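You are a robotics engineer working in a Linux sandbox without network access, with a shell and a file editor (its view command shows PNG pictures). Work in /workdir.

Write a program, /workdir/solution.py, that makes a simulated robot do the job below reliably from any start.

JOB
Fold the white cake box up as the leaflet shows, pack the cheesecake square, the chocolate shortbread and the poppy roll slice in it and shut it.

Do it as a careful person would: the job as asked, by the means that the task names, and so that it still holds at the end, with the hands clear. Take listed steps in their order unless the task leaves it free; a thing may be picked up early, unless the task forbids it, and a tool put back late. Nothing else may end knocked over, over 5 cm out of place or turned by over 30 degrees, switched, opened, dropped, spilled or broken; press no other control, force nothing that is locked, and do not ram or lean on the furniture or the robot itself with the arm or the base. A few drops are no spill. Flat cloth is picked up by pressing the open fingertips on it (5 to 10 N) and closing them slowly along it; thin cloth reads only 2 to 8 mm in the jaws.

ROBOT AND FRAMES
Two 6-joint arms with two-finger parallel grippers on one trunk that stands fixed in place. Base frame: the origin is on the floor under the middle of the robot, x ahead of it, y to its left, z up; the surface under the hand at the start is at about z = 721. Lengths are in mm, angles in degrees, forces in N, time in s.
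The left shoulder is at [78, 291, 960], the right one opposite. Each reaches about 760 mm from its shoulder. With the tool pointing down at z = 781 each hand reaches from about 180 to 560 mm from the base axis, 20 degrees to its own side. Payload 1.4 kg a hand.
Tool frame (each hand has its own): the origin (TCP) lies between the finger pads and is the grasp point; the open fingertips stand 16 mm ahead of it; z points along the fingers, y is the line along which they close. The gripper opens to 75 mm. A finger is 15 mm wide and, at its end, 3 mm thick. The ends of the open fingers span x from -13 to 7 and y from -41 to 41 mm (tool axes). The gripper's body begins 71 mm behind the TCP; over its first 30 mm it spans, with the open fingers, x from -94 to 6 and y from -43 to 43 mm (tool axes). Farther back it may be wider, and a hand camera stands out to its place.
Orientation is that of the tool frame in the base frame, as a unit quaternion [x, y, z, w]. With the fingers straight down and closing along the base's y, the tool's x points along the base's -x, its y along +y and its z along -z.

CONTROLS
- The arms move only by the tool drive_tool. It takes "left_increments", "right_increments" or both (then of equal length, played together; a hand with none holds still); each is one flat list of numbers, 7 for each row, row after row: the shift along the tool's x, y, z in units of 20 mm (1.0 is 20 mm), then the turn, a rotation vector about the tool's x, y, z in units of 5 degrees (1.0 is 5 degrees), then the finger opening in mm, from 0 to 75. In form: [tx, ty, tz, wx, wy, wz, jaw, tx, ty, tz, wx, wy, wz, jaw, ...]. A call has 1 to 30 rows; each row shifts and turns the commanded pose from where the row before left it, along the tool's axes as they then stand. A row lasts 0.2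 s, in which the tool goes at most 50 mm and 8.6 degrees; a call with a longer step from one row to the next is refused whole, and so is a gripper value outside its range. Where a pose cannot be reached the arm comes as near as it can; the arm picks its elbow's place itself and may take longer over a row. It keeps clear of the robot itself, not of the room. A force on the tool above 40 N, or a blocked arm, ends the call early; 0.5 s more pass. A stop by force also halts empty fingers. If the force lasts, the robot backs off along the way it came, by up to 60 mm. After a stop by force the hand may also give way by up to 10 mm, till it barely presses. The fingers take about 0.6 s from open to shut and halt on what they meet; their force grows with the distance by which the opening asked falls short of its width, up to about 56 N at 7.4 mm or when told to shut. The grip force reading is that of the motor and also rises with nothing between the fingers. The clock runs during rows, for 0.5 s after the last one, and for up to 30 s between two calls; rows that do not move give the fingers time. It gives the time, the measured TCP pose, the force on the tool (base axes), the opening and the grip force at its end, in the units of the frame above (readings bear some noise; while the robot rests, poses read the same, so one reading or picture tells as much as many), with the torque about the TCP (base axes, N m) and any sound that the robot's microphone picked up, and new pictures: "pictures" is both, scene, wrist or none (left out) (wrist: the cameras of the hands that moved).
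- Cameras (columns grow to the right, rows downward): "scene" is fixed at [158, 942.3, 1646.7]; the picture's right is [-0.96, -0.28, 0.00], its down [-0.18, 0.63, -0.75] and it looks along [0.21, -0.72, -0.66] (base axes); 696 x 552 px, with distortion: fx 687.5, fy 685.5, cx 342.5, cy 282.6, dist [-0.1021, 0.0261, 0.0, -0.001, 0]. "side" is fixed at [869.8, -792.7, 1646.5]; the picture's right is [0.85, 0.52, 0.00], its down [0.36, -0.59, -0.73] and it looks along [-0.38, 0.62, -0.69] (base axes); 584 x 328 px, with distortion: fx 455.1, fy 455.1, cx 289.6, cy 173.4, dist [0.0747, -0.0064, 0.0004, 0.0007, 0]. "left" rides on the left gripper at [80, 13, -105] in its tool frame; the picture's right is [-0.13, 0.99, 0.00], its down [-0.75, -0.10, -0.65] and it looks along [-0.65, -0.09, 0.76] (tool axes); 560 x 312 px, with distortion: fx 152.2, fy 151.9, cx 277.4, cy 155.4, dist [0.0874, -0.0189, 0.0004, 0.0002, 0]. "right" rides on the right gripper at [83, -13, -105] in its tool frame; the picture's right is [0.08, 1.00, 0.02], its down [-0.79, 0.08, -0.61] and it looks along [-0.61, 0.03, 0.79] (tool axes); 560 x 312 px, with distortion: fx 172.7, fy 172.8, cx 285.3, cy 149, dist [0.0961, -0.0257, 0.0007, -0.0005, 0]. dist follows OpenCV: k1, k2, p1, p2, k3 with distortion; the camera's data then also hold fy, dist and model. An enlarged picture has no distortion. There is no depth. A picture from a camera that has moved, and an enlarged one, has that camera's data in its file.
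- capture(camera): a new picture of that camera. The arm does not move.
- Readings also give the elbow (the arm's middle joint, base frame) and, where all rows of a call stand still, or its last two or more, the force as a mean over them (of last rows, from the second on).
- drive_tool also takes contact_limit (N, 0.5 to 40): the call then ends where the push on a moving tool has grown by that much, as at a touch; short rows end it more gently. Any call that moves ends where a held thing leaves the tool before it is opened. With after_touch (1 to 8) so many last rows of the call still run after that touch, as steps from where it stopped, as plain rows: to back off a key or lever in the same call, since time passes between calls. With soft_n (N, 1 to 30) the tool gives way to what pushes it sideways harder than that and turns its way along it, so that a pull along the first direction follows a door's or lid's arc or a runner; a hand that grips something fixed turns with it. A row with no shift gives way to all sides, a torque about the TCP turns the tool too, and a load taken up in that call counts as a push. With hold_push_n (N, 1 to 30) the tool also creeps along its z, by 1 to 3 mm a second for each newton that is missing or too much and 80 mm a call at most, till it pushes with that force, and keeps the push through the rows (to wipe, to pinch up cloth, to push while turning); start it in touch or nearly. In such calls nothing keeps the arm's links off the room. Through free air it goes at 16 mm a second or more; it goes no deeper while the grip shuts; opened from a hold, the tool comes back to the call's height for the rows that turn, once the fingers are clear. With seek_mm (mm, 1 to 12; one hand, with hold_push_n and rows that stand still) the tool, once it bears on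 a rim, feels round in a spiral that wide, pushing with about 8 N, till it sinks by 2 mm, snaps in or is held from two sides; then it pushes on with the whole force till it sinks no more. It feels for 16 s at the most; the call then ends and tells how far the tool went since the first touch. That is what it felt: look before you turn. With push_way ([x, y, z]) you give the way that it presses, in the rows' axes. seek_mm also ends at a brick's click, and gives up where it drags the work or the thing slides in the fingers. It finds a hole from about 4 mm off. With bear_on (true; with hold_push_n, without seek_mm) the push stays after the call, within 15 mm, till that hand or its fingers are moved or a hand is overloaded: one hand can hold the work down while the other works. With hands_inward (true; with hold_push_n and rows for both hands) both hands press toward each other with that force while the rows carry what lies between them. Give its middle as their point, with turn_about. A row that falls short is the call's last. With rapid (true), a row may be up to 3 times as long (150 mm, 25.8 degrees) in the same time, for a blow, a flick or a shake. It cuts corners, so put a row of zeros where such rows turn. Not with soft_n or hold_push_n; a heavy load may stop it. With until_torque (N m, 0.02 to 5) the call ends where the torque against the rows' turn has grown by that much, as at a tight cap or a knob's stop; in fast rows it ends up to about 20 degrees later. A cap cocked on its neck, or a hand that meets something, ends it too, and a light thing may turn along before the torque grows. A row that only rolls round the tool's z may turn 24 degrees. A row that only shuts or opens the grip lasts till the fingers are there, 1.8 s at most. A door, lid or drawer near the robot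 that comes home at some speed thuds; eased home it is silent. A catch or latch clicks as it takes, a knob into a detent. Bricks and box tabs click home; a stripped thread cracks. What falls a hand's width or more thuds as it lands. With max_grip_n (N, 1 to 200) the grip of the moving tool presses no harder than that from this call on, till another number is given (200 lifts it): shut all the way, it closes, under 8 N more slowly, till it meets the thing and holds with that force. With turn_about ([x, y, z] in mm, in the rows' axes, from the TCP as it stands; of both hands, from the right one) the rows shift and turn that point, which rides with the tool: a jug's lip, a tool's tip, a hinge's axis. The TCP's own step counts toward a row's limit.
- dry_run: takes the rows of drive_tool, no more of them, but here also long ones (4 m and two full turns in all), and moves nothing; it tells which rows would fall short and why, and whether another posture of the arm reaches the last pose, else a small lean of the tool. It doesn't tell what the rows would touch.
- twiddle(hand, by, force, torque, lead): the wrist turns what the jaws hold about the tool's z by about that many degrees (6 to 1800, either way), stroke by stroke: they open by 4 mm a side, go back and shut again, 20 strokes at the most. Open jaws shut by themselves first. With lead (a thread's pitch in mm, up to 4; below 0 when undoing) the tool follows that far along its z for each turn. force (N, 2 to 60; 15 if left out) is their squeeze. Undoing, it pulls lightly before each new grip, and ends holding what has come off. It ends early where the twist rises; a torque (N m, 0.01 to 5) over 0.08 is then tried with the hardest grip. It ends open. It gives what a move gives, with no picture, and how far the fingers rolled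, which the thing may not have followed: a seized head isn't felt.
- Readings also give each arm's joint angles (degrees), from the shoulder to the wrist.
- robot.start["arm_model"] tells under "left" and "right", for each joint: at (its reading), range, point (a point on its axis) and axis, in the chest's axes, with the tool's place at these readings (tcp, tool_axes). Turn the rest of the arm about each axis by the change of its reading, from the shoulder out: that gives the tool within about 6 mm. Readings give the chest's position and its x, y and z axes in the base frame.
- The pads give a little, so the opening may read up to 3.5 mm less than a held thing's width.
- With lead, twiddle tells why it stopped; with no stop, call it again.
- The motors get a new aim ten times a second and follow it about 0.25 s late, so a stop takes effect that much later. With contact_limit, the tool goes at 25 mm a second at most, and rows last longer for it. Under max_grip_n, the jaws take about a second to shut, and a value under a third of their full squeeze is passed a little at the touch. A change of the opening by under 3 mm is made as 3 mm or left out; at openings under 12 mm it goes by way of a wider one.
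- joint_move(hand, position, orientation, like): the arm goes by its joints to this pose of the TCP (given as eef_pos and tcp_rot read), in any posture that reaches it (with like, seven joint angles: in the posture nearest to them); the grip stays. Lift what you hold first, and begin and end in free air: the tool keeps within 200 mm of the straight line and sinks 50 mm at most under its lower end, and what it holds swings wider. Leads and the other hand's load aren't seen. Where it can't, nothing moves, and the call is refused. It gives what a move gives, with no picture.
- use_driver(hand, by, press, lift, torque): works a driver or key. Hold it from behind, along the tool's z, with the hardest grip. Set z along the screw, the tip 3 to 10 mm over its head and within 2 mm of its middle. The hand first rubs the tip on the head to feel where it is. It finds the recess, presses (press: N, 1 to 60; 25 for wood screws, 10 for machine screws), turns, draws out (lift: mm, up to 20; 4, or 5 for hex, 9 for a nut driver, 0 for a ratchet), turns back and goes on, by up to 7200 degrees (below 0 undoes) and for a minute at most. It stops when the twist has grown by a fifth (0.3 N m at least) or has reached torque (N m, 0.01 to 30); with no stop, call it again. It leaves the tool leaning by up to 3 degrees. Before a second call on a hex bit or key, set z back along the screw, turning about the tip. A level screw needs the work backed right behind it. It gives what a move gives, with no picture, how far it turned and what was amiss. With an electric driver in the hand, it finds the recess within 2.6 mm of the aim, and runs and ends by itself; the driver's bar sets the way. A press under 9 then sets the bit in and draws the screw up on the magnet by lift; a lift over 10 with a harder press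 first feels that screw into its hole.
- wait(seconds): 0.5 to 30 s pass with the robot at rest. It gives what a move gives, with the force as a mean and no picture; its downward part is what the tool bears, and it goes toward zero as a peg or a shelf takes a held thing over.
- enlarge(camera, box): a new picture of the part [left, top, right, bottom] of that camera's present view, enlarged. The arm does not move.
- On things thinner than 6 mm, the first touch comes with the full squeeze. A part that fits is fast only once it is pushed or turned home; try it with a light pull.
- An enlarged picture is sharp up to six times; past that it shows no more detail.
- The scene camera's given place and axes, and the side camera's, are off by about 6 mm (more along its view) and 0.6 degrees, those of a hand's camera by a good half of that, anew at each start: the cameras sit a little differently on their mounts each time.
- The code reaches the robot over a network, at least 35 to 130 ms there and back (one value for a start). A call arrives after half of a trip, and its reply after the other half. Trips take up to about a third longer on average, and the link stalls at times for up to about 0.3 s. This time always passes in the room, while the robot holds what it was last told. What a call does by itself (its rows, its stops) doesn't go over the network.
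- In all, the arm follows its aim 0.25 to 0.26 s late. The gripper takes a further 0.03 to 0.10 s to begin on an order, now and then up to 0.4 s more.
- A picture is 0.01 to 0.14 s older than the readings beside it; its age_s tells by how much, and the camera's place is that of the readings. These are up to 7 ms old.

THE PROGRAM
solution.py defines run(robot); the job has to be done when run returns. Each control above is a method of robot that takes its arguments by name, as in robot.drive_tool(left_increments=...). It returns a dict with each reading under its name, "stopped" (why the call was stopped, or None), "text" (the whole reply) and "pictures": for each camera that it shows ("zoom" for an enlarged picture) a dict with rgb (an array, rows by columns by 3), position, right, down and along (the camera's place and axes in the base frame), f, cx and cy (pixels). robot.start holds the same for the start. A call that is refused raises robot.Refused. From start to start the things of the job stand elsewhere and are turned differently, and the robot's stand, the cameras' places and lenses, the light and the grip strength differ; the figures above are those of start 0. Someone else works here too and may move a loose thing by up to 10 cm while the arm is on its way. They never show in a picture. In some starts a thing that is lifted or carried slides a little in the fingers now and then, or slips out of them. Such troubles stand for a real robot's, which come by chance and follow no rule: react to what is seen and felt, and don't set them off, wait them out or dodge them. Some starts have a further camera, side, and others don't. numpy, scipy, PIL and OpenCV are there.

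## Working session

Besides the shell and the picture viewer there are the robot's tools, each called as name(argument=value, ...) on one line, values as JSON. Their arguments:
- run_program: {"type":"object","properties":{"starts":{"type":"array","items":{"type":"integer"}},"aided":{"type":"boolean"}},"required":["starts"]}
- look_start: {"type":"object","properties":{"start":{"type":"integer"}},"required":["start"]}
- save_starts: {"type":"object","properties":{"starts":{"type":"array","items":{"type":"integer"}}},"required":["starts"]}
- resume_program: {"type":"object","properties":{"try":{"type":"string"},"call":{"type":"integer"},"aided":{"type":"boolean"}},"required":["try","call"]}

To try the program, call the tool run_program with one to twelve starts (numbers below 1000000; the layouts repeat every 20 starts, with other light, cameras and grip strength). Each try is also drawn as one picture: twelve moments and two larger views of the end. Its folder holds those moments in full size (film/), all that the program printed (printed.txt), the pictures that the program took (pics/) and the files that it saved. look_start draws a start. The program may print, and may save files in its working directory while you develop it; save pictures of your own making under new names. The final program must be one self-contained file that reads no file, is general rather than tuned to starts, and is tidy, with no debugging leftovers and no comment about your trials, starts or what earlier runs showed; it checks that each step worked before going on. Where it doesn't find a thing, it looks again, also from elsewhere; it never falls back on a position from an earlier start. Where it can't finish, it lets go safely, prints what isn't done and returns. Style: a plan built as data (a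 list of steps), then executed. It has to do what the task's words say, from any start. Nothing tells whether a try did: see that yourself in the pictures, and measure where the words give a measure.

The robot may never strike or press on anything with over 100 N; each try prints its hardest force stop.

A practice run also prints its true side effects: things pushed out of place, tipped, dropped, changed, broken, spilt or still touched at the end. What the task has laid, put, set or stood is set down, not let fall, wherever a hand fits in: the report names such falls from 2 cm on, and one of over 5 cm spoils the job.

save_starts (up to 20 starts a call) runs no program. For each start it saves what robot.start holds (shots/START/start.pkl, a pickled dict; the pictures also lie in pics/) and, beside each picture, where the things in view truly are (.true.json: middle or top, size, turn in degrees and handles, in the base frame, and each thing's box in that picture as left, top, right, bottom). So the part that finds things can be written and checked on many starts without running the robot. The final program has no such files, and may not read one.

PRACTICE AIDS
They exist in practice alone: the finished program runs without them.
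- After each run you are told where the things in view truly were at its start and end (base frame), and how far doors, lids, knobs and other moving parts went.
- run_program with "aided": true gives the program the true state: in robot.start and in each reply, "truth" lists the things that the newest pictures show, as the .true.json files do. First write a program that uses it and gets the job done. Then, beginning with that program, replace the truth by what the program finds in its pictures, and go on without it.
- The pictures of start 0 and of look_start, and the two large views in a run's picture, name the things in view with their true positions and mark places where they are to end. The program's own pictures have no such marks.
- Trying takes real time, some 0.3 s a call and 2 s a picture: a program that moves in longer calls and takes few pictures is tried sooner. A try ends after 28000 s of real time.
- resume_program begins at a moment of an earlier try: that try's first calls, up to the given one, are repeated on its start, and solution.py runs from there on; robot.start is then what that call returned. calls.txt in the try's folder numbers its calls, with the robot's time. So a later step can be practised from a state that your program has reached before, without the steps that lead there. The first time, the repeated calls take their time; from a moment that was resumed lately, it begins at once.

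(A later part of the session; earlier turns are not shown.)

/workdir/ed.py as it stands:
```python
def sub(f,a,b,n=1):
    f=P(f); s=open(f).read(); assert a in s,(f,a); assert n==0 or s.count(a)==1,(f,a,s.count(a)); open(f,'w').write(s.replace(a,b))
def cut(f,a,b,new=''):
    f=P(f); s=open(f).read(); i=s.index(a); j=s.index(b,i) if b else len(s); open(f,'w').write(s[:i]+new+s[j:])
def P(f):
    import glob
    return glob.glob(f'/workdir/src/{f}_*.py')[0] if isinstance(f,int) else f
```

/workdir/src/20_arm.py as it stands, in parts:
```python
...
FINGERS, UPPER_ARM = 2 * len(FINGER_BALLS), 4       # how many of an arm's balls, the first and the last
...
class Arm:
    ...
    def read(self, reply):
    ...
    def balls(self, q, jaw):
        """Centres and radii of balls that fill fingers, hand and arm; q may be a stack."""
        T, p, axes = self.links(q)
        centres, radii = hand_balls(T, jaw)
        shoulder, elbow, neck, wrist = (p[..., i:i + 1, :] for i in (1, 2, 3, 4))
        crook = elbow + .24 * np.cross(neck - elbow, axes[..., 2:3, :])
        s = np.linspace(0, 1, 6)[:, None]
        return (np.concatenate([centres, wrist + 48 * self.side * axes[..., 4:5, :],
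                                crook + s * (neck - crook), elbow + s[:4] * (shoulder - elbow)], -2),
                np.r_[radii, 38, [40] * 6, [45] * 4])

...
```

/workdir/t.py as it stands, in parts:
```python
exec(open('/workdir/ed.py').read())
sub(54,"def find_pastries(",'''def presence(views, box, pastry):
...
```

```bash
cd /workdir && python3 - <<'E'
exec(open('/workdir/ed.py').read())
sub(20,"+ s[:4]","+ s[:UPPER_ARM]")
sub(20,"[45] * 4","[45] * UPPER_ARM")
E
./lg 058_start62 0 700 | grep -E "crease|flap" | cut -c1-200; ./lg 058_start62 660; ./lg 058_start65 0 700 | grep -E "crease|roll" | cut -c1-200; ./lg 058_start65 640
```

```text
#127 crease far side square [(L (-0.7 1 0))] #140 box[293,166,714]y6t0 sF=89 feF=-8 beF=-8 |
#202 crease near side square [(L (0 -1 0))] #215 box[369,142,714]y9t0 sF=88 sN=85 |
#455 crease far wing square [(R (0 -1 0))] #460 beN=92 |feN-4 #469 wF=98 |[-1. 2.4 0. ]feF-4 feN-4
#620 crease near wing square #625 |[2.3 3.5 0.2]feF-4 feN-4 move 6.6 [344. 120. 4.] #634 box[356,127,714]y6t0 |feF-4 [(R (0.35 -1 12))] #639 |feF-4 feN-4 #648 box[356,130,714]y6t0 wN=97 |feF-4 feN-4
#648 prise flap table #653 |feF-4 feN-4 move 7.8 [334. 132. 5.] #662 box[343,135,714]y6t0 beF=92 |[2.1 0.8 0.2]feF-4 feN-5 [(R (0.7 -1 9))] #667 |[2.1 1.1 0.1]feF-4 feN-5 #680 box[344,145,714]y6t0 fl=
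#680 prise flap table [(R (0.7 -1 14))] #684 |feF-4 feN-5 #697 box[345,154,714]y5t0 |[0.9 2.3 0.7]feF-4 feN-5
#697 prise flap table [(R (0.7 -1 14))]
058_start62 #662 box[343,135,714]y6t0 beF=92 |[2.1 0.8 0.2]feF-4 feN-5 [(R (0.7 -1 9))] #667 |[2.1 1.1 0.1]feF-4 feN-5 #680 box[344,145,714]y6t0 fl=0 |[ 0.8 2.8 -0. ]feF-4 feN-5
#680 prise flap table [(R (0.7 -1 14))] #684 |feF-4 feN-5 #697 box[345,154,714]y5t0 |[0.9 2.3 0.7]feF-4 feN-5
#697 prise flap table [(R (0.7 -1 14))] #701 |feF-4 feN-5 #714 box[345,165,714]y5t0 fl=15 |feF-4 feN-5
#714 prise flap table [(R (0.35 -1 9))] #718 |feF-4 feN-5
#725 r[-36 -317 25] e[-4 -19 9] w48.7 box[345,185,714]y5t0 fl=33 {stopped: stopped in row 16 (R hand): force on tool passed its limit at 40 N (readings are from after stop) PRINT Trouble on trying to prise flap table: stopped in row 16 (R hand): force on tool passed its limit at 40 N (readings are from after stop); commanded pose is now measured one #733 box[345,185,714]y5t0 fl=31 |feF-5 feN-5
#733 stand flap up [(R (0.7 -1 14))] #737 |[1.5 2.4 0. ]feF-5 feN-5 #747 box[338,188,714]y5t0 fl=66 |[1.6 2.7 0.2]feF-5 feN-5
#747 pack cheesecake square #750 |[1.4 2.7 0.2]feF-5 feN-5 merit 14.8 pack L (8 90) 8 (35 -35) 90 #755 |feF-5 feN-5 inspect 100 [-1.5 1.3 0. ] -0.1 53.1 #768 chee[30,-33,13] |[-1.6 2. 0.1]feF-5 feN-5 #771 |feF-5 feN-5
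#771 pack chocolate shortbread #774 |feF-5 feN-5 merit 11.6 pack L (36 180) 4 (-35 -35) 90 #778 |[-0.5 2.3 0.3]feF-5 feN-5 inspect 89.6 [-2.6 2.1 0. ] -0.2 52.9 #792 choc[-35,-34,10] |[-0.4 2.3 0.2]feF-4 feN-5 #795 |[0.1 2.3 0. ]feF-5 feN-6
#795 pack poppy roll slice #798 |feF-5 feN-6 merit 15 pack L (0 72) 0 (0 31) 0 #802 |feF-5 feN-6 inspect 100 [4.1 1.3 0. ] 0 50.5 #818 popp[-2,34,11] |[0.6 2.8 0.1]feF-5 feN-6 #821 |[0.6 2.9 0.1]feF-5 feN-6
#821 shut lid merit 9.8 [(R (180 0)) (L (front wall 0 0 1)) (L (180 0)) (L (180 15))] #826 |[1.7 3.1 0.1]feF-4 feN-5 #837 box[338,197,714]y5t0 wt=89 choc[-35,-35,10] popp[-2,33,11] |feF-5 feN-5 PRINT Trouble on trying to shut lid: lid has not come up #843 |[1.8 2.4 0. ]feF-4 feN-4
#843 shut lid merit 9.5 [(R (180 -15)) (L (front wall -15 0 1)) (L (180 -15)) (L (180 15))] #848 |[-0.5 2.3 0.3]feF-4 feN-4 #859 box[337,204,714]y5t0 wt=90 chee[30,-34,13] choc[-35,-36,10] popp[-3,32,11] |[0.2 2. 0.8]feF-4 feN-4 PRINT Trouble on trying to shut lid: lid has not come up #865 box[337,204,714]y6t0 wt=89 iw=90 choc[-36,-35,10] |
#865 shut lid merit 8.1 [(R (180 -15)) (L (front wall -15 -0.55 1)) (L (180 0)) (L (180 0))] #870 |[-0.7 2.6 -0.1]feN-4 #881 box[336,216,714]y6t0 wt=90 iw=91 bw=89 lid=8 chee[30,-35,13] choc[-35,-37,10] popp[-2,31,11] |[ 0.5 -3.3 0.3]feF-4 feN-4 bw+4 lid-5 #887 box[337,212,714]y6t0 wt=89 iw=90 bw=90 choc[-35,-38,10] |[-0.3 2.7 -0.1]feN-4 lid-4 #904 beF=90 beN=90 bw=88 lid=92 fl=88 |[ 0.5 2.1 -0.1]feN-4 fl-21
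#904 shut lid PRINT Trouble on trying to shut lid: there is no room for it #909 |feN-4 fl-20 PRINT Stopped since 4 tries to shut lid have failed. Not done: shut lid
END 911 box[337,212,714]y6t0 sF=91 sN=90 feF=90 feN=90 beF=90 beN=90 fw=90 wt=89 iw=90 bw=88 lid=92 wF=98 wN=97 fl=88 chee[30,-35,13] choc[-35,-38,10] popp[-2,31,11] t1360
#0 find blank cal [414.8 -67.7 722.4 -9.8] [cheesecake square chocolate shortbread poppy roll slice] #58 box[418,-66,721]y-9t0 |
#145 crease far side square [(R (0 -1 0))] #159 box[386,-61,721]y-8t0 sF=89 feF=-9 beF=-9 |
#221 crease near side square [(L (-0.35 1 12))] #234 box[390,115,721]y-2t0 sN=87 feN=-2 beN=-3 |
#288 roll front wall over ears #293 |[ 2.1 -2.1 -0.3] move 3 [343. -5. -0.] #302 box[347,-3,721]y0t0 sN=87 feN=93 |[ 2.4 -3. 0.2] [(L (180 -15)) (R (near side -15 0.8 1))] #343 box[346,-4,721]y0t0 sF=
#343 roll front wall over ears [(L (180 -15)) (R (near side -15 0.8 1))] #348 |feF+4 wt-8 iw-22 #371 box[344,-5,721]y1t0 wt=88 iw=92 |
#504 crease far wing square [(R (0 -1 0))] #509 |bw+4 #518 box[368,144,723]y-1t1 wF=98 |bw+4
#585 crease near wing square #590 |bw+4 move 3.3 [359. 128. 2.] #599 box[364,132,723]y4t1 |[-0.9 2.1 -0.2] [(R (-0.7 1 -24))] #604 |[-0.1 2.6 -0.3] #613 box[364,133,723]y4t1 bw=-6 wN=99 |feN-4
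058_start65 #646 box[358,149,723]y7t1 bw=-5 fl=16 |
#646 prise flap table merit 11.2 [(R (0.35 -1 9))] #650 |feN-4 #664 box[358,158,723]y6t1 fl=35 |feN-4
#664 stand flap up [(R (0.7 -1 14))] #668 |feN-4 #678 box[352,158,723]y7t1 beN=92 fl=67 |feN-4 bw+4
#678 pack cheesecake square #681 |feN-4 bw+4 merit 11.9 pack L (24 180) 24 (35 -35) 90 #686 |[ 0.2 3. -0.2]feN-4 bw+4 inspect 95.8 [-4.1 3.3 0. ] 0.1 53.3 gone [cheesecake square] found cheesecake square [389.5 130.1 722.6] #702 box[257,151,721]y18t0 bw=-1 |feN-4 #705 |feN-4
#705 pack cheesecake square #708 |feN-4 merit 15 pack L (0 180) 0 (35 -35) 90 #712 |feN-4 fl-4 inspect 68.1 [ 0.2 -1.3 0. ] 0.5 54.5 #725 box[253,150,721]y19t0 bw=0 chee[39,-35,13] |feN-4 fl-5 #728 |feN-4 lid-4 fl-5
#728 pack chocolate shortbread #731 |feN-4 fl-6 PRINT Trouble on trying to pack chocolate shortbread: there is no room for it #734 |feN-5 fl-7 aside chocolate shortbread L [560. -20. 722.6] #738 |[ 2.6 -1.8 -0.7]feN-5 fl-7 inspect 95.8 [ 6.9 12.7 0. ] 12.7 47.7 #745 |[ 2.5 -1.4 -0.7]feN-5 fl-7
#745 pack chocolate shortbread #748 |[ 2.7 -1.4 -0.7]feN-5 fl-7 PRINT Trouble on trying to pack chocolate shortbread: there is no room for it #751 |[ 2.5 -1. -0.7]feN-5 fl-7 aside chocolate shortbread L [560. -20. 722.6] #755 |[ 2.4 -1.2 -0.7]feF-4 feN-5 fl-7 inspect 97.9 [-2. -0.7 0. ] 0 47.2 #771 |[ 2.6 -1.4 -0.7]feF-4 feN-5 fl-7 #776 |[ 2.2 -1. -0.6]feF-4 feN-5 fl-8
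#776 pack chocolate shortbread #779 |[ 2.6 -1.6 -0.7]feF-4 feN-5 fl-8 PRINT Trouble on trying to pack chocolate shortbread: there is no room for it #784 |[ 2.3 -1.3 -0.6]feF-4 feN-5 wt-4 fl-8
#784 pack chocolate shortbread #787 |[ 2.4 -1.1 -0.7]feF-4 feN-5 wt-4 fl-8 PRINT Trouble on trying to pack chocolate shortbread: there is no room for it #792 |[ 2.2 -0.8 -0.6]feF-4 feN-5 wt-4 fl-8
#792 pack chocolate shortbread #795 |[ 2.4 -1.1 -0.6]feF-4 feN-5 wt-4 fl-8 PRINT Trouble on trying to pack chocolate shortbread: there is no room for it #800 |[ 2.3 -1.2 -0.6]feF-4 feN-5 wt-4 fl-8
#800 pack chocolate shortbread #803 |[ 2.2 -1.1 -0.6]feF-4 feN-5 wt-5 fl-8 PRINT Trouble on trying to pack chocolate shortbread: there is no room for it #808 |[ 2.3 -0.7 -0.7]feF-4 feN-5 wt-5 fl-8
#808 pack chocolate shortbread #811 |[ 2.2 -1. -0.7]feF-4 feN-5 wt-5 fl-8 PRINT Trouble on trying to pack chocolate shortbread: there is no room for it #816 |[ 2.2 -0.9 -0.6]feF-5 feN-5 wt-5 fl-8 PRINT Stopped since 7 tries to pack chocolate shortbread have failed. Not done: pack cheesecake square; pack chocolate shortbread; pack poppy roll slice; shut lid
END 817 box[253,150,721]y19t0 sF=90 sN=91 feF=90 feN=90 beF=93 beN=92 fw=90 wt=86 iw=93 lid=4 wF=97 wN=99 fl=67 chee[39,-35,13] t1368
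```

```bash
cd /workdir && wc -l src/*.py
```

```text
   120 src/10_geom.py
   189 src/20_arm.py
   145 src/30_box.py
    48 src/35_room.py
   213 src/40_rig.py
   127 src/50_view.py
   139 src/52_eyes.py
   125 src/54_room.py
   155 src/56_look.py
   243 src/58_hands.py
   333 src/60_fold.py
   145 src/65_pack.py
    85 src/70_plan.py
  2067 total
```

```bash
cd /workdir && cat src/60_fold.py
```

```text
# ---------------------------------------------------------------- folding

PRESS = 22.                                         # newtons that pin the card down
CREASE_TIME = 5.                                    # seconds for a held fold to take its set
CURLED = dict.fromkeys(family("front wall"), 68)    # the front wall, rolled but not caught
UPRIGHT = {"back wall": 90, "lid": 12}              # the open lid, pushed up by a finger
LENGTHWISE = list(product((180, 0), (0, -15, 15, -30, 30)))     # azimuths and pitches with the jaws along the box


def rest_after(angle):
    """The angle to which a crease springs back."""
    return max(0., .64 * (angle - 13))


def shut_to(angle):
    """The box in its own frame, with the back wall upright and the lid at an angle."""
    return FLAT.folded({"back wall": 90, "lid": angle})


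def lengthwise(ways, jaw):
    """Options for the lists of ways that a function gives for an azimuth and a pitch."""
    for detail in LENGTHWISE:
        poses = [way.pose for part in ways(*detail) for way in part]
        yield from (Option(hand, poses, jaw, detail) for hand in HANDS)


class Folder(Handler):
    """The moves that fold the box. Each gives the folds that it expects to have made."""

    def across(self, name, stances, jaw, pitches=(20, 14, 27, 9)):
        """Bring a hand over a crease that lies on the table, with its jaws across it.

        Gives the hand, the crease's frame, the tool's turn in it, and the outer fingertip by the opening."""
        options = [Option(hand, [H @ placed(p, rot(-Y, tilt) @ R) for p, tilt in stances], jaw, (along, way, pitch))
                   for pitch, along, way in product(pitches, (0, .35, -.35, .7, -.7), (1, -1))
                   for H, R in [self.edge_frame(name, along, way, pitch)] for hand in HANDS]
        (hand, _, _, (along, way, pitch)), = self.prepare(self.clear(options, 0, family(name) + ["lid"]))
        return hand, *self.edge_frame(name, along, way, pitch), lambda jaw: vec(HEEL * np.sign(pitch), way * jaw / 2, 16)

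    def prise(self, name):
        """Lift a lying panel: one fingertip pins the card down, the other pad rolls the edge up."""
        rig, length = self.rig, width_of(name)
        roll = 24 if self.box.folds[name] < 4 else 40
        hand, H, R, finger = self.across(name, (((length - 28, 0, 68), -5), ((length - 28, 0, 2), -5),
                                                ((length - 42, 0, 25), 40)), 75)
        arm, fold = rig.arms[hand], self.box.folds[name]
        reach, height = length * cosd(fold), length * sind(fold)

        def stance(point, tilt, at):
            return H @ placed(point, rot(-Y, tilt) @ R, at)

        outer, inner, inward = finger(75), finger(-75), -H[:3, 0]
        rig.move(hand, stance([reach + 9, 0, 12], -5, outer))
        rig.move(hand, stance([reach + 9, 0, -2], -5, outer), step=5)
        goal = reach - 3
        for _ in range(4):
            T = stance([goal, 0, -2], -5, outer)
            rig.move(hand, T, step=3, push=wrench(T, (outer, inward - Z)))
            short = apply(inv(H) @ arm.pose, outer)[0] - (reach - 2)
            if short < 0:
                break
            goal -= short + 2
        T = stance(apply(inv(H) @ arm.pose, outer) * [1, 1, 0] - 2 * Z, -1.2, outer)
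        rig.move(hand, T, swing=2, push=wrench(T, (outer, -3 * Z)))
        rig.move(hand, raised(T, -1.5), push=wrench(T, (outer, -PRESS / 3 * Z), (inner, -PRESS * 2 / 3 * Z)))
        rig.jaws(hand, 68.5)
        pin = apply(inv(H) @ arm.pose, finger(-arm.width)) * [1, 1, 0] - 2 * Z
        behind, ways, top = arm.width - reach, [], fold
        for angle in np.arange(fold + 4, 100, 4):
            edge = vec(behind + length * cosd(angle), length * sind(angle))
            width = np.sqrt(edge @ edge - height ** 2)
            tilt = heading(edge) - heading((width, height))
            if tilt <= roll:
                T, top = stance(pin, tilt - 1.2, finger(-width)), angle
                squeeze = min(3.3 + .8 * len(ways), 6)
                ways.append(Way(T, min(68.5, width - squeeze), wrench(T, (finger(-width), -PRESS * Z))))
        rig.play({hand: ways})
        rig.wait(2)
        caught = arm.grip > 2
        T = stance(pin * [1, 1, 0], 5, finger(-75))
        rig.play({hand: ways[::-2] + rig.line(hand, T, jaw=75, after=ways[0])})
        rig.move(hand, raised(T, 8), raised(T, 65))
        return {name: rest_after(top) if caught else fold}

    def stand(self, name, angle):
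        """Gather a half-raised panel into the jaws and crease it well past upright."""
        rig, heel = self.rig, vec(HEEL, 0, 16)
        wide = min(75, WALL * cosd(self.box.folds[name]) + 30)
        hand, H, R, _ = self.across(name, (((.36 * wide, 0, 77), 0), ((.36 * wide, 0, 6), 0), ((0, 0, 26), angle - 90)), wide)

        def astride(width, height):
            return H @ placed([.36 * width, 0, height], R, heel)

        rig.move(hand, astride(wide, 15), astride(wide, 4))
        rig.play({hand: [Way(astride(w, 4), w) for w in (*np.linspace(wide, 0, 12), 0, 0)]})
        T = H @ about(np.zeros(3), rot(-Y, angle - 90)) @ inv(H) @ astride(
            0, max(3, apply(inv(H) @ rig.arms[hand].pose, heel)[2]))
        rig.move(hand, T, swing=4, push=wrench(T, (TIP, -3 * Z)))
        rig.wait(2)
        rig.move(hand, astride(0, 5))
        rig.play({hand: [Way(astride(w, 6), w) for w in (15, 30, 45)]})
        rig.move(hand, astride(45, 75))
        return {name: rest_after(angle - 4)}

    def overfold(self, name, force, angle):
        """Pin the card with one finger and press a standing panel far over with the other; it springs back upright."""
        rig, length = self.rig, width_of(name)
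        pin = -min(71 - length * cosd(self.box.folds[name]), length + 7) * X
        reach = -pin[0] - 20
        hand, H, R, finger = self.across(name, ((pin + [45, 0, 77], 0), (pin + [38, 0, 2], 0), (pin + [17, 0, 13], 39)),
                                         75, (0, 12, -12, 24, -24))

        def on(bend):
            return reach * vec(cosd(bend), 0, sind(bend))

        def spanning(tip, pinning, bending=0.):
            width = min(np.linalg.norm(tip - pin), 75)
            T = H @ placed(pin - Z, rot(-Y, heading((tip - pin)[::2])) @ R, finger(-width))
            return Way(T, width, wrench(T, (finger(-width), -pinning * Z), (finger(width), -bending * Z)))

        level = pin + [75, 0, 4]
        over = [spanning(level, 12), spanning(pin + [67, 0, 27], 12), spanning(on(112), 12, 1),
                spanning(on(128), 12, 3), spanning(on(143), 9, 7)]
        T = H @ placed(on(angle), rot(-Y, 33) @ R, finger(14))
        rig.move(hand, *(H @ placed(pin + offset, R) for offset in ([45, 0, 30], [38, 0, 12])), step=12)
        rig.follow(hand, spanning(level, 0), spanning(level, 6), over[0], *over, step=6)
        rig.follow(hand, Way(T, 14, wrench(T, (finger(14), -force * Z))), step=2)
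        rig.wait(CREASE_TIME)
        last = spanning(pin + [74, 0, 12], 0)
        rig.follow(hand, *over[:0:-1], last, step=6)
        rig.move(hand, raised(last.pose, 8), raised(last.pose, 72))
        return {**dict.fromkeys(family(name), -9), name: rest_after(angle - 1)}

    def pinches(self, name, grasps, legs, flip):
        """Ways to hold a panel by its faces while the box goes through some legs of shapes.

        A grasp is a point of the panel and the direction in which the fingers point there.
        With a lead, the closing jaws gather the panel into a later shape of the first leg."""
        frames = [shape.frame(name) for leg in legs for shape in leg]
        for lead, (point, direction), hand in product((0, 2, 4), grasps, HANDS):
            z = vec(cosd(direction), sind(direction), 0)
            arc = [F @ placed([*point, 0], np.c_[np.cross(flip * Z, z), flip * Z, z]) for F in frames[lead:]]
            first = placed(legs[0][0].at(name, *point), arc[0][:3, :3], (0, -flip * min(12, 4 * lead), 16))
            yield Option(hand, [backed(first, 55), first, *arc], 56, (len(legs[0]) - lead, direction, flip, lead))

    def ear(self, name):
        """Pinch an ear and bend it far in, while the other hand holds the box down."""
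        rig, (g, end) = self.rig, np.sign(PANELS[name].hinge[:2])
        keen, legs, point = g * end, self.box.legs({name: 160}, {name: 96}), (121 * g, 131 * end)
        work, hold = self.prepare(
            (option for flip, leans in ((keen, (0, 15, -12)), (-keen, (15, 6, 25)))
             for option in self.pinches(name, [(point, 90 + 90 * g + keen * lean) for lean in leans], legs, flip)),
            [*self.holds(product((0, -45 * g), (-60, -115, -180) if end > 0 else (50, -220, -290))),
             *self.handles(["front wall"] * int(end < 0), [0], 0)])
        hand, (_, first, *arc), _, (farthest, *_) = work
        take, leave = (self.seize, self.release) if "front wall" in hold.detail else (self.hold, self.let_go)
        take(hold)
        rig.move(hand, first, step=12)
        rig.follow(hand, *[Way(arc[0], 0)] * 3)
        rig.move(hand, *arc[1:farthest], swing=7)
        rig.wait(CREASE_TIME)
        rig.move(hand, *arc[farthest:], swing=7)
        rig.jaws(hand, 36)
        rig.move(hand, backed(arc[-1], 55))
        leave(hold)
        return {name: 90}

    def front(self):
        """Raise the front wall, roll the inner wall over the ears and squeeze its tabs home."""
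        rig = self.rig

        def bent(*angles):
            return FLAT.folded(dict(zip(family("front wall"), angles)))

        def ways(azimuth, pitch):
            def way(point, tilt, width, up=0.):
                at = (HEEL * np.sign(pitch), cosd(azimuth) * width / 2, 16 - up)
                return Way(self.box.T @ placed(point, rot(-X, tilt) @ downward(azimuth, pitch), at), width)

            def rolled(top, inner, height, clear):
                shape = bent(90, top, inner)
                point = shape.at("inner wall", 0, 183, -1)
                span = shape.at("front wall", 0, 89.6 + height, -1 - clear) - point
                return way(point, np.clip(-heading(span[1:]), 0, 38), np.linalg.norm(span))

            under = [way([0, 210, z], 40, 0) for z in (60, 12, 2)]
            up = [way(bent(*a).at("inner wall", 0, 194, -4), 40, 0, 15) for a in ((5, 2, 2), (15, 7, 7), (30, 10, 10))]
            up += [way(bent(*a).at("inner wall", 0, 182, -3), 40, width) for a, width in (((56, 8, 8), 30), ((80, 7, 7), 56))]
            return under, up, [rolled(*knot) for knot in ((40, 13, 44, 4), (75, 13, 34, 4), (92, 28, 24, 3), (92, 55, 20, 2))]

        work, hold = self.prepare(lengthwise(ways, 30),
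                                  self.handles(("near side", "far side"), (3, -2), 35, (0, .45, -.45, .8, -.8)))
        hand, (under, up, roll) = work.hand, ways(*work.detail)
        _, _, leaning, upright, lifted = hold.poses
        down = wrench(leaning, (TIP, -15 * Z))
        self.seize(hold)
        rig.follow(hand, *under, step=20)
        rig.move(hold.hand, lifted, step=10)
        rig.follow(hand, up[0])
        rig.follow(hold.hand, Way(leaning, 0))
        rig.move(hold.hand, leaning, push=down)
        rig.follow(hand, *up[1:])
        rig.move(hold.hand, upright, push=down)
        rig.follow(hand, *roll, step=5, swing=3)
        self.latch(hand, downward(*work.detail), HEEL * np.sign(work.detail[1]))
        self.release(hold)
        if "click" not in rig.heard:
            return CURLED
        self.eyes.believe(self.box.folded(dict.fromkeys([*family("front wall"), "far front ear", "near front ear"], 90)))

    def latch(self, hand, R, corner):
        """Squeeze the tabs along the base, then slide the inner wall down till they click."""
        rig, arm = self.rig, self.rig.arms[hand]

        def astride(height, width, jaw=None):
            return Way(self.box.T @ placed([0, 90.5 - width / 2, height], R, (corner, 0, 16)), width if jaw is None else jaw)

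        rig.heard = ""
        for height, rise in ((12, 6), (8, 12), (5, 18)):
            rig.follow(hand, astride(height, 22))
            rig.follow(hand, astride(height + rise / 2, 12), *[astride(height + rise, 7, 0)] * 3)
            if arm.width < 8.5:
                rig.jaws(hand, 0, max_grip_n=8)
                T = astride(5, 7).pose
                rig.move(hand, T, push=wrench(T, (TIP, -13 * Z)))
                rig.move(hand, T)
            rig.play({hand: [astride(8, 22)] * 3}, max_grip_n=200)
            if "click" in rig.heard:
                break
        rig.move(hand, astride(75, 22).pose)

    def leaning(self, azimuth, pitch, point, tilt, force=(0, 0, 0)):
        """The shut fingertips at a point of the box, with the hand leaning toward the box's back."""
        T = self.box.T @ placed(point, rot(X, tilt) @ downward(azimuth, pitch), (HEEL * np.sign(pitch), 0, 16))
        return Way(T, 0, wrench(T, (TIP, self.box.T[:3, :3] @ force)))

    def under_lid(self, reach, *detail):
        """Ways that take the fingertips under the lid, and ways that push it upright."""
        return ([self.leaning(*detail, [0, -reach - y, z], 45) for y, z in ((62, 85), (42, 14), (0, 10))],
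                [self.leaning(*detail, FLAT.folded({"back wall": a, "lid": 12}).at("lid", 0, -reach, -4),
                              np.clip(95 - a, 20, 45)) for a in range(10, 91, 10)])

    def tippers(self):
        return self.handles(["front wall"], (0, 12), 42)

    def hoist(self, hand, hold, under, up):
        """Tip the box so that a finger gets under the lid, and push lid and back wall upright."""
        rig, (_, _, level, tipped, _) = self.rig, hold.poses
        self.seize(hold)
        rig.follow(hand, under[1], step=20)
        rig.move(hold.hand, tipped, swing=3)
        rig.follow(hand, under[2], up[0], step=15)
        rig.move(hold.hand, level, swing=3, push=wrench(level, (TIP, -6 * Z)))
        rig.follow(hand, *up[1:], step=20)
        rig.wait(CREASE_TIME)
        self.eyes.look(UPRIGHT)
        if self.box.folds["back wall"] < 70:
            raise Failure("the lid has not come up")

    def raise_back(self):
        """Crease the back wall by standing it up with the lid; then lay the lid back to work on it."""
        rig = self.rig

        def ways(*detail):
            down = [self.leaning(*detail, FLAT.folded({"back wall": a}).at("lid", 0, -333, -4), np.clip(95 - a, 20, 45))
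                    for a in (85, 70, 55, 40, 25)]
            onto = [self.leaning(*detail, [0, y, z], 20) for y, z in ((-375, 125), (-350, 200), (-240, 170), (-240, 2))]
            return *self.under_lid(333, *detail), down + onto

        work, hold = self.prepare(lengthwise(ways, 0), self.tippers(), shapes=self.box.legs(UPRIGHT)[0])
        (under, up, down), (_, _, level, _, lifted) = ways(*work.detail), hold.poses
        self.hoist(work.hand, hold, under, up)
        rig.follow(work.hand, *down, step=20)
        rig.move(hold.hand, lifted, step=10)
        rig.wait(CREASE_TIME)
        rig.move(hold.hand, level, step=10)
        self.let_go(work)
        self.release(hold)
        return {"back wall": 0, "lid": 0}

    def shut(self):
        """One hand brings the lid over; the other bends the flap in behind the front wall."""
        rig = self.rig

        def pushing(*detail):
            over = [self.leaning(*detail, shut_to(lid).at("lid", 0, -141.6 - s, -1), tilt,
                                 90 / s * vec(0, cosd(lid), -sind(lid)))
                    for lid, s, tilt in ((22, 130, 22), (34, 110, 27), (46, 90, 33), (56, 78, 39), (68, 70, 44))]
            brace = [self.leaning(*detail, [0, y, z], 44) for y, z in ((-35, 98), (-108, 70), (-105, 40), (-92, 40))]
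            return *self.under_lid(293, *detail), over, brace

        def blocking(*detail):
            return [[self.leaning(*detail, [0, y, z], -52) for y, z in ((145, 70), (110, 22), (94, 22))]]

        def tucking(azimuth, pitch):
            def astride(lid, ahead, below, lift=0, force=0):
                back = shut_to(lid).at("lid", 0, -282, -1)
                span = shut_to(lid).at("lid", 0, -313.6) + [0, ahead, -below] - back
                width = np.linalg.norm(span)
                T = self.box.T @ placed(back + lift * Z, rot(X, heading(span[1:])) @ downward(azimuth, pitch),
                                        (HEEL * np.sign(pitch), cosd(azimuth) * width / 2, 16))
                return Way(T, width, wrench(T, (TIP, -force * self.box.T[:3, 1])))

            return ([astride(*knot) for knot in ((66, 42, 22, 50), (66, 42, 22), (69, 25, 22))],
                    [astride(*knot) for knot in ((69, -3, 22, 0, 1.5), (78, -4, 21, 0, 1.5), (82, 2, 5), (84, -10, 0), (90, -10, 0))])

        work, hold, block, tuck = self.prepare(lengthwise(pushing, 0), self.tippers(),
                                               lengthwise(blocking, 0), lengthwise(tucking, 60),
                                               shapes=self.box.legs(UPRIGHT)[0])
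        self.hoist(work.hand, hold, *self.under_lid(293, *work.detail))
        self.release(hold)
        self.eyes.look()
        rear, (*_, over, brace) = work.hand, pushing(*work.detail)
        fore, (against,), (straddle, inward) = hold.hand, blocking(*block.detail), tucking(*tuck.detail)
        rig.follow(fore, *against, step=15)
        rig.follow(rear, *over)
        rig.move(fore, against[1].pose, against[0].pose, raised(against[0].pose, 90), straddle[0].pose)
        self.eyes.believe(self.box.folded({"lid": 67}))
        rig.follow(fore, *straddle)
        rig.follow(rear, *brace)
        for way in inward:
            rig.follow(fore, way, step=5)
        rig.wait(2 * CREASE_TIME)
        self.let_go(tuck)
        rig.move(rear, backed(brace[-1].pose, 70))
        return {"back wall": 89, "lid": 91, "flap": 88}

    def is_shut(self):
        """Whether the lid's front edge is down at the rim, with the flap hanging behind the front wall."""
        edge, tip = apply(inv(self.box.T), [self.box.at("flap", 0, y) for y in (-313.6, -358.6)])
        return edge[2] < WALL + 10 and 60 < tip[1] < 92
```

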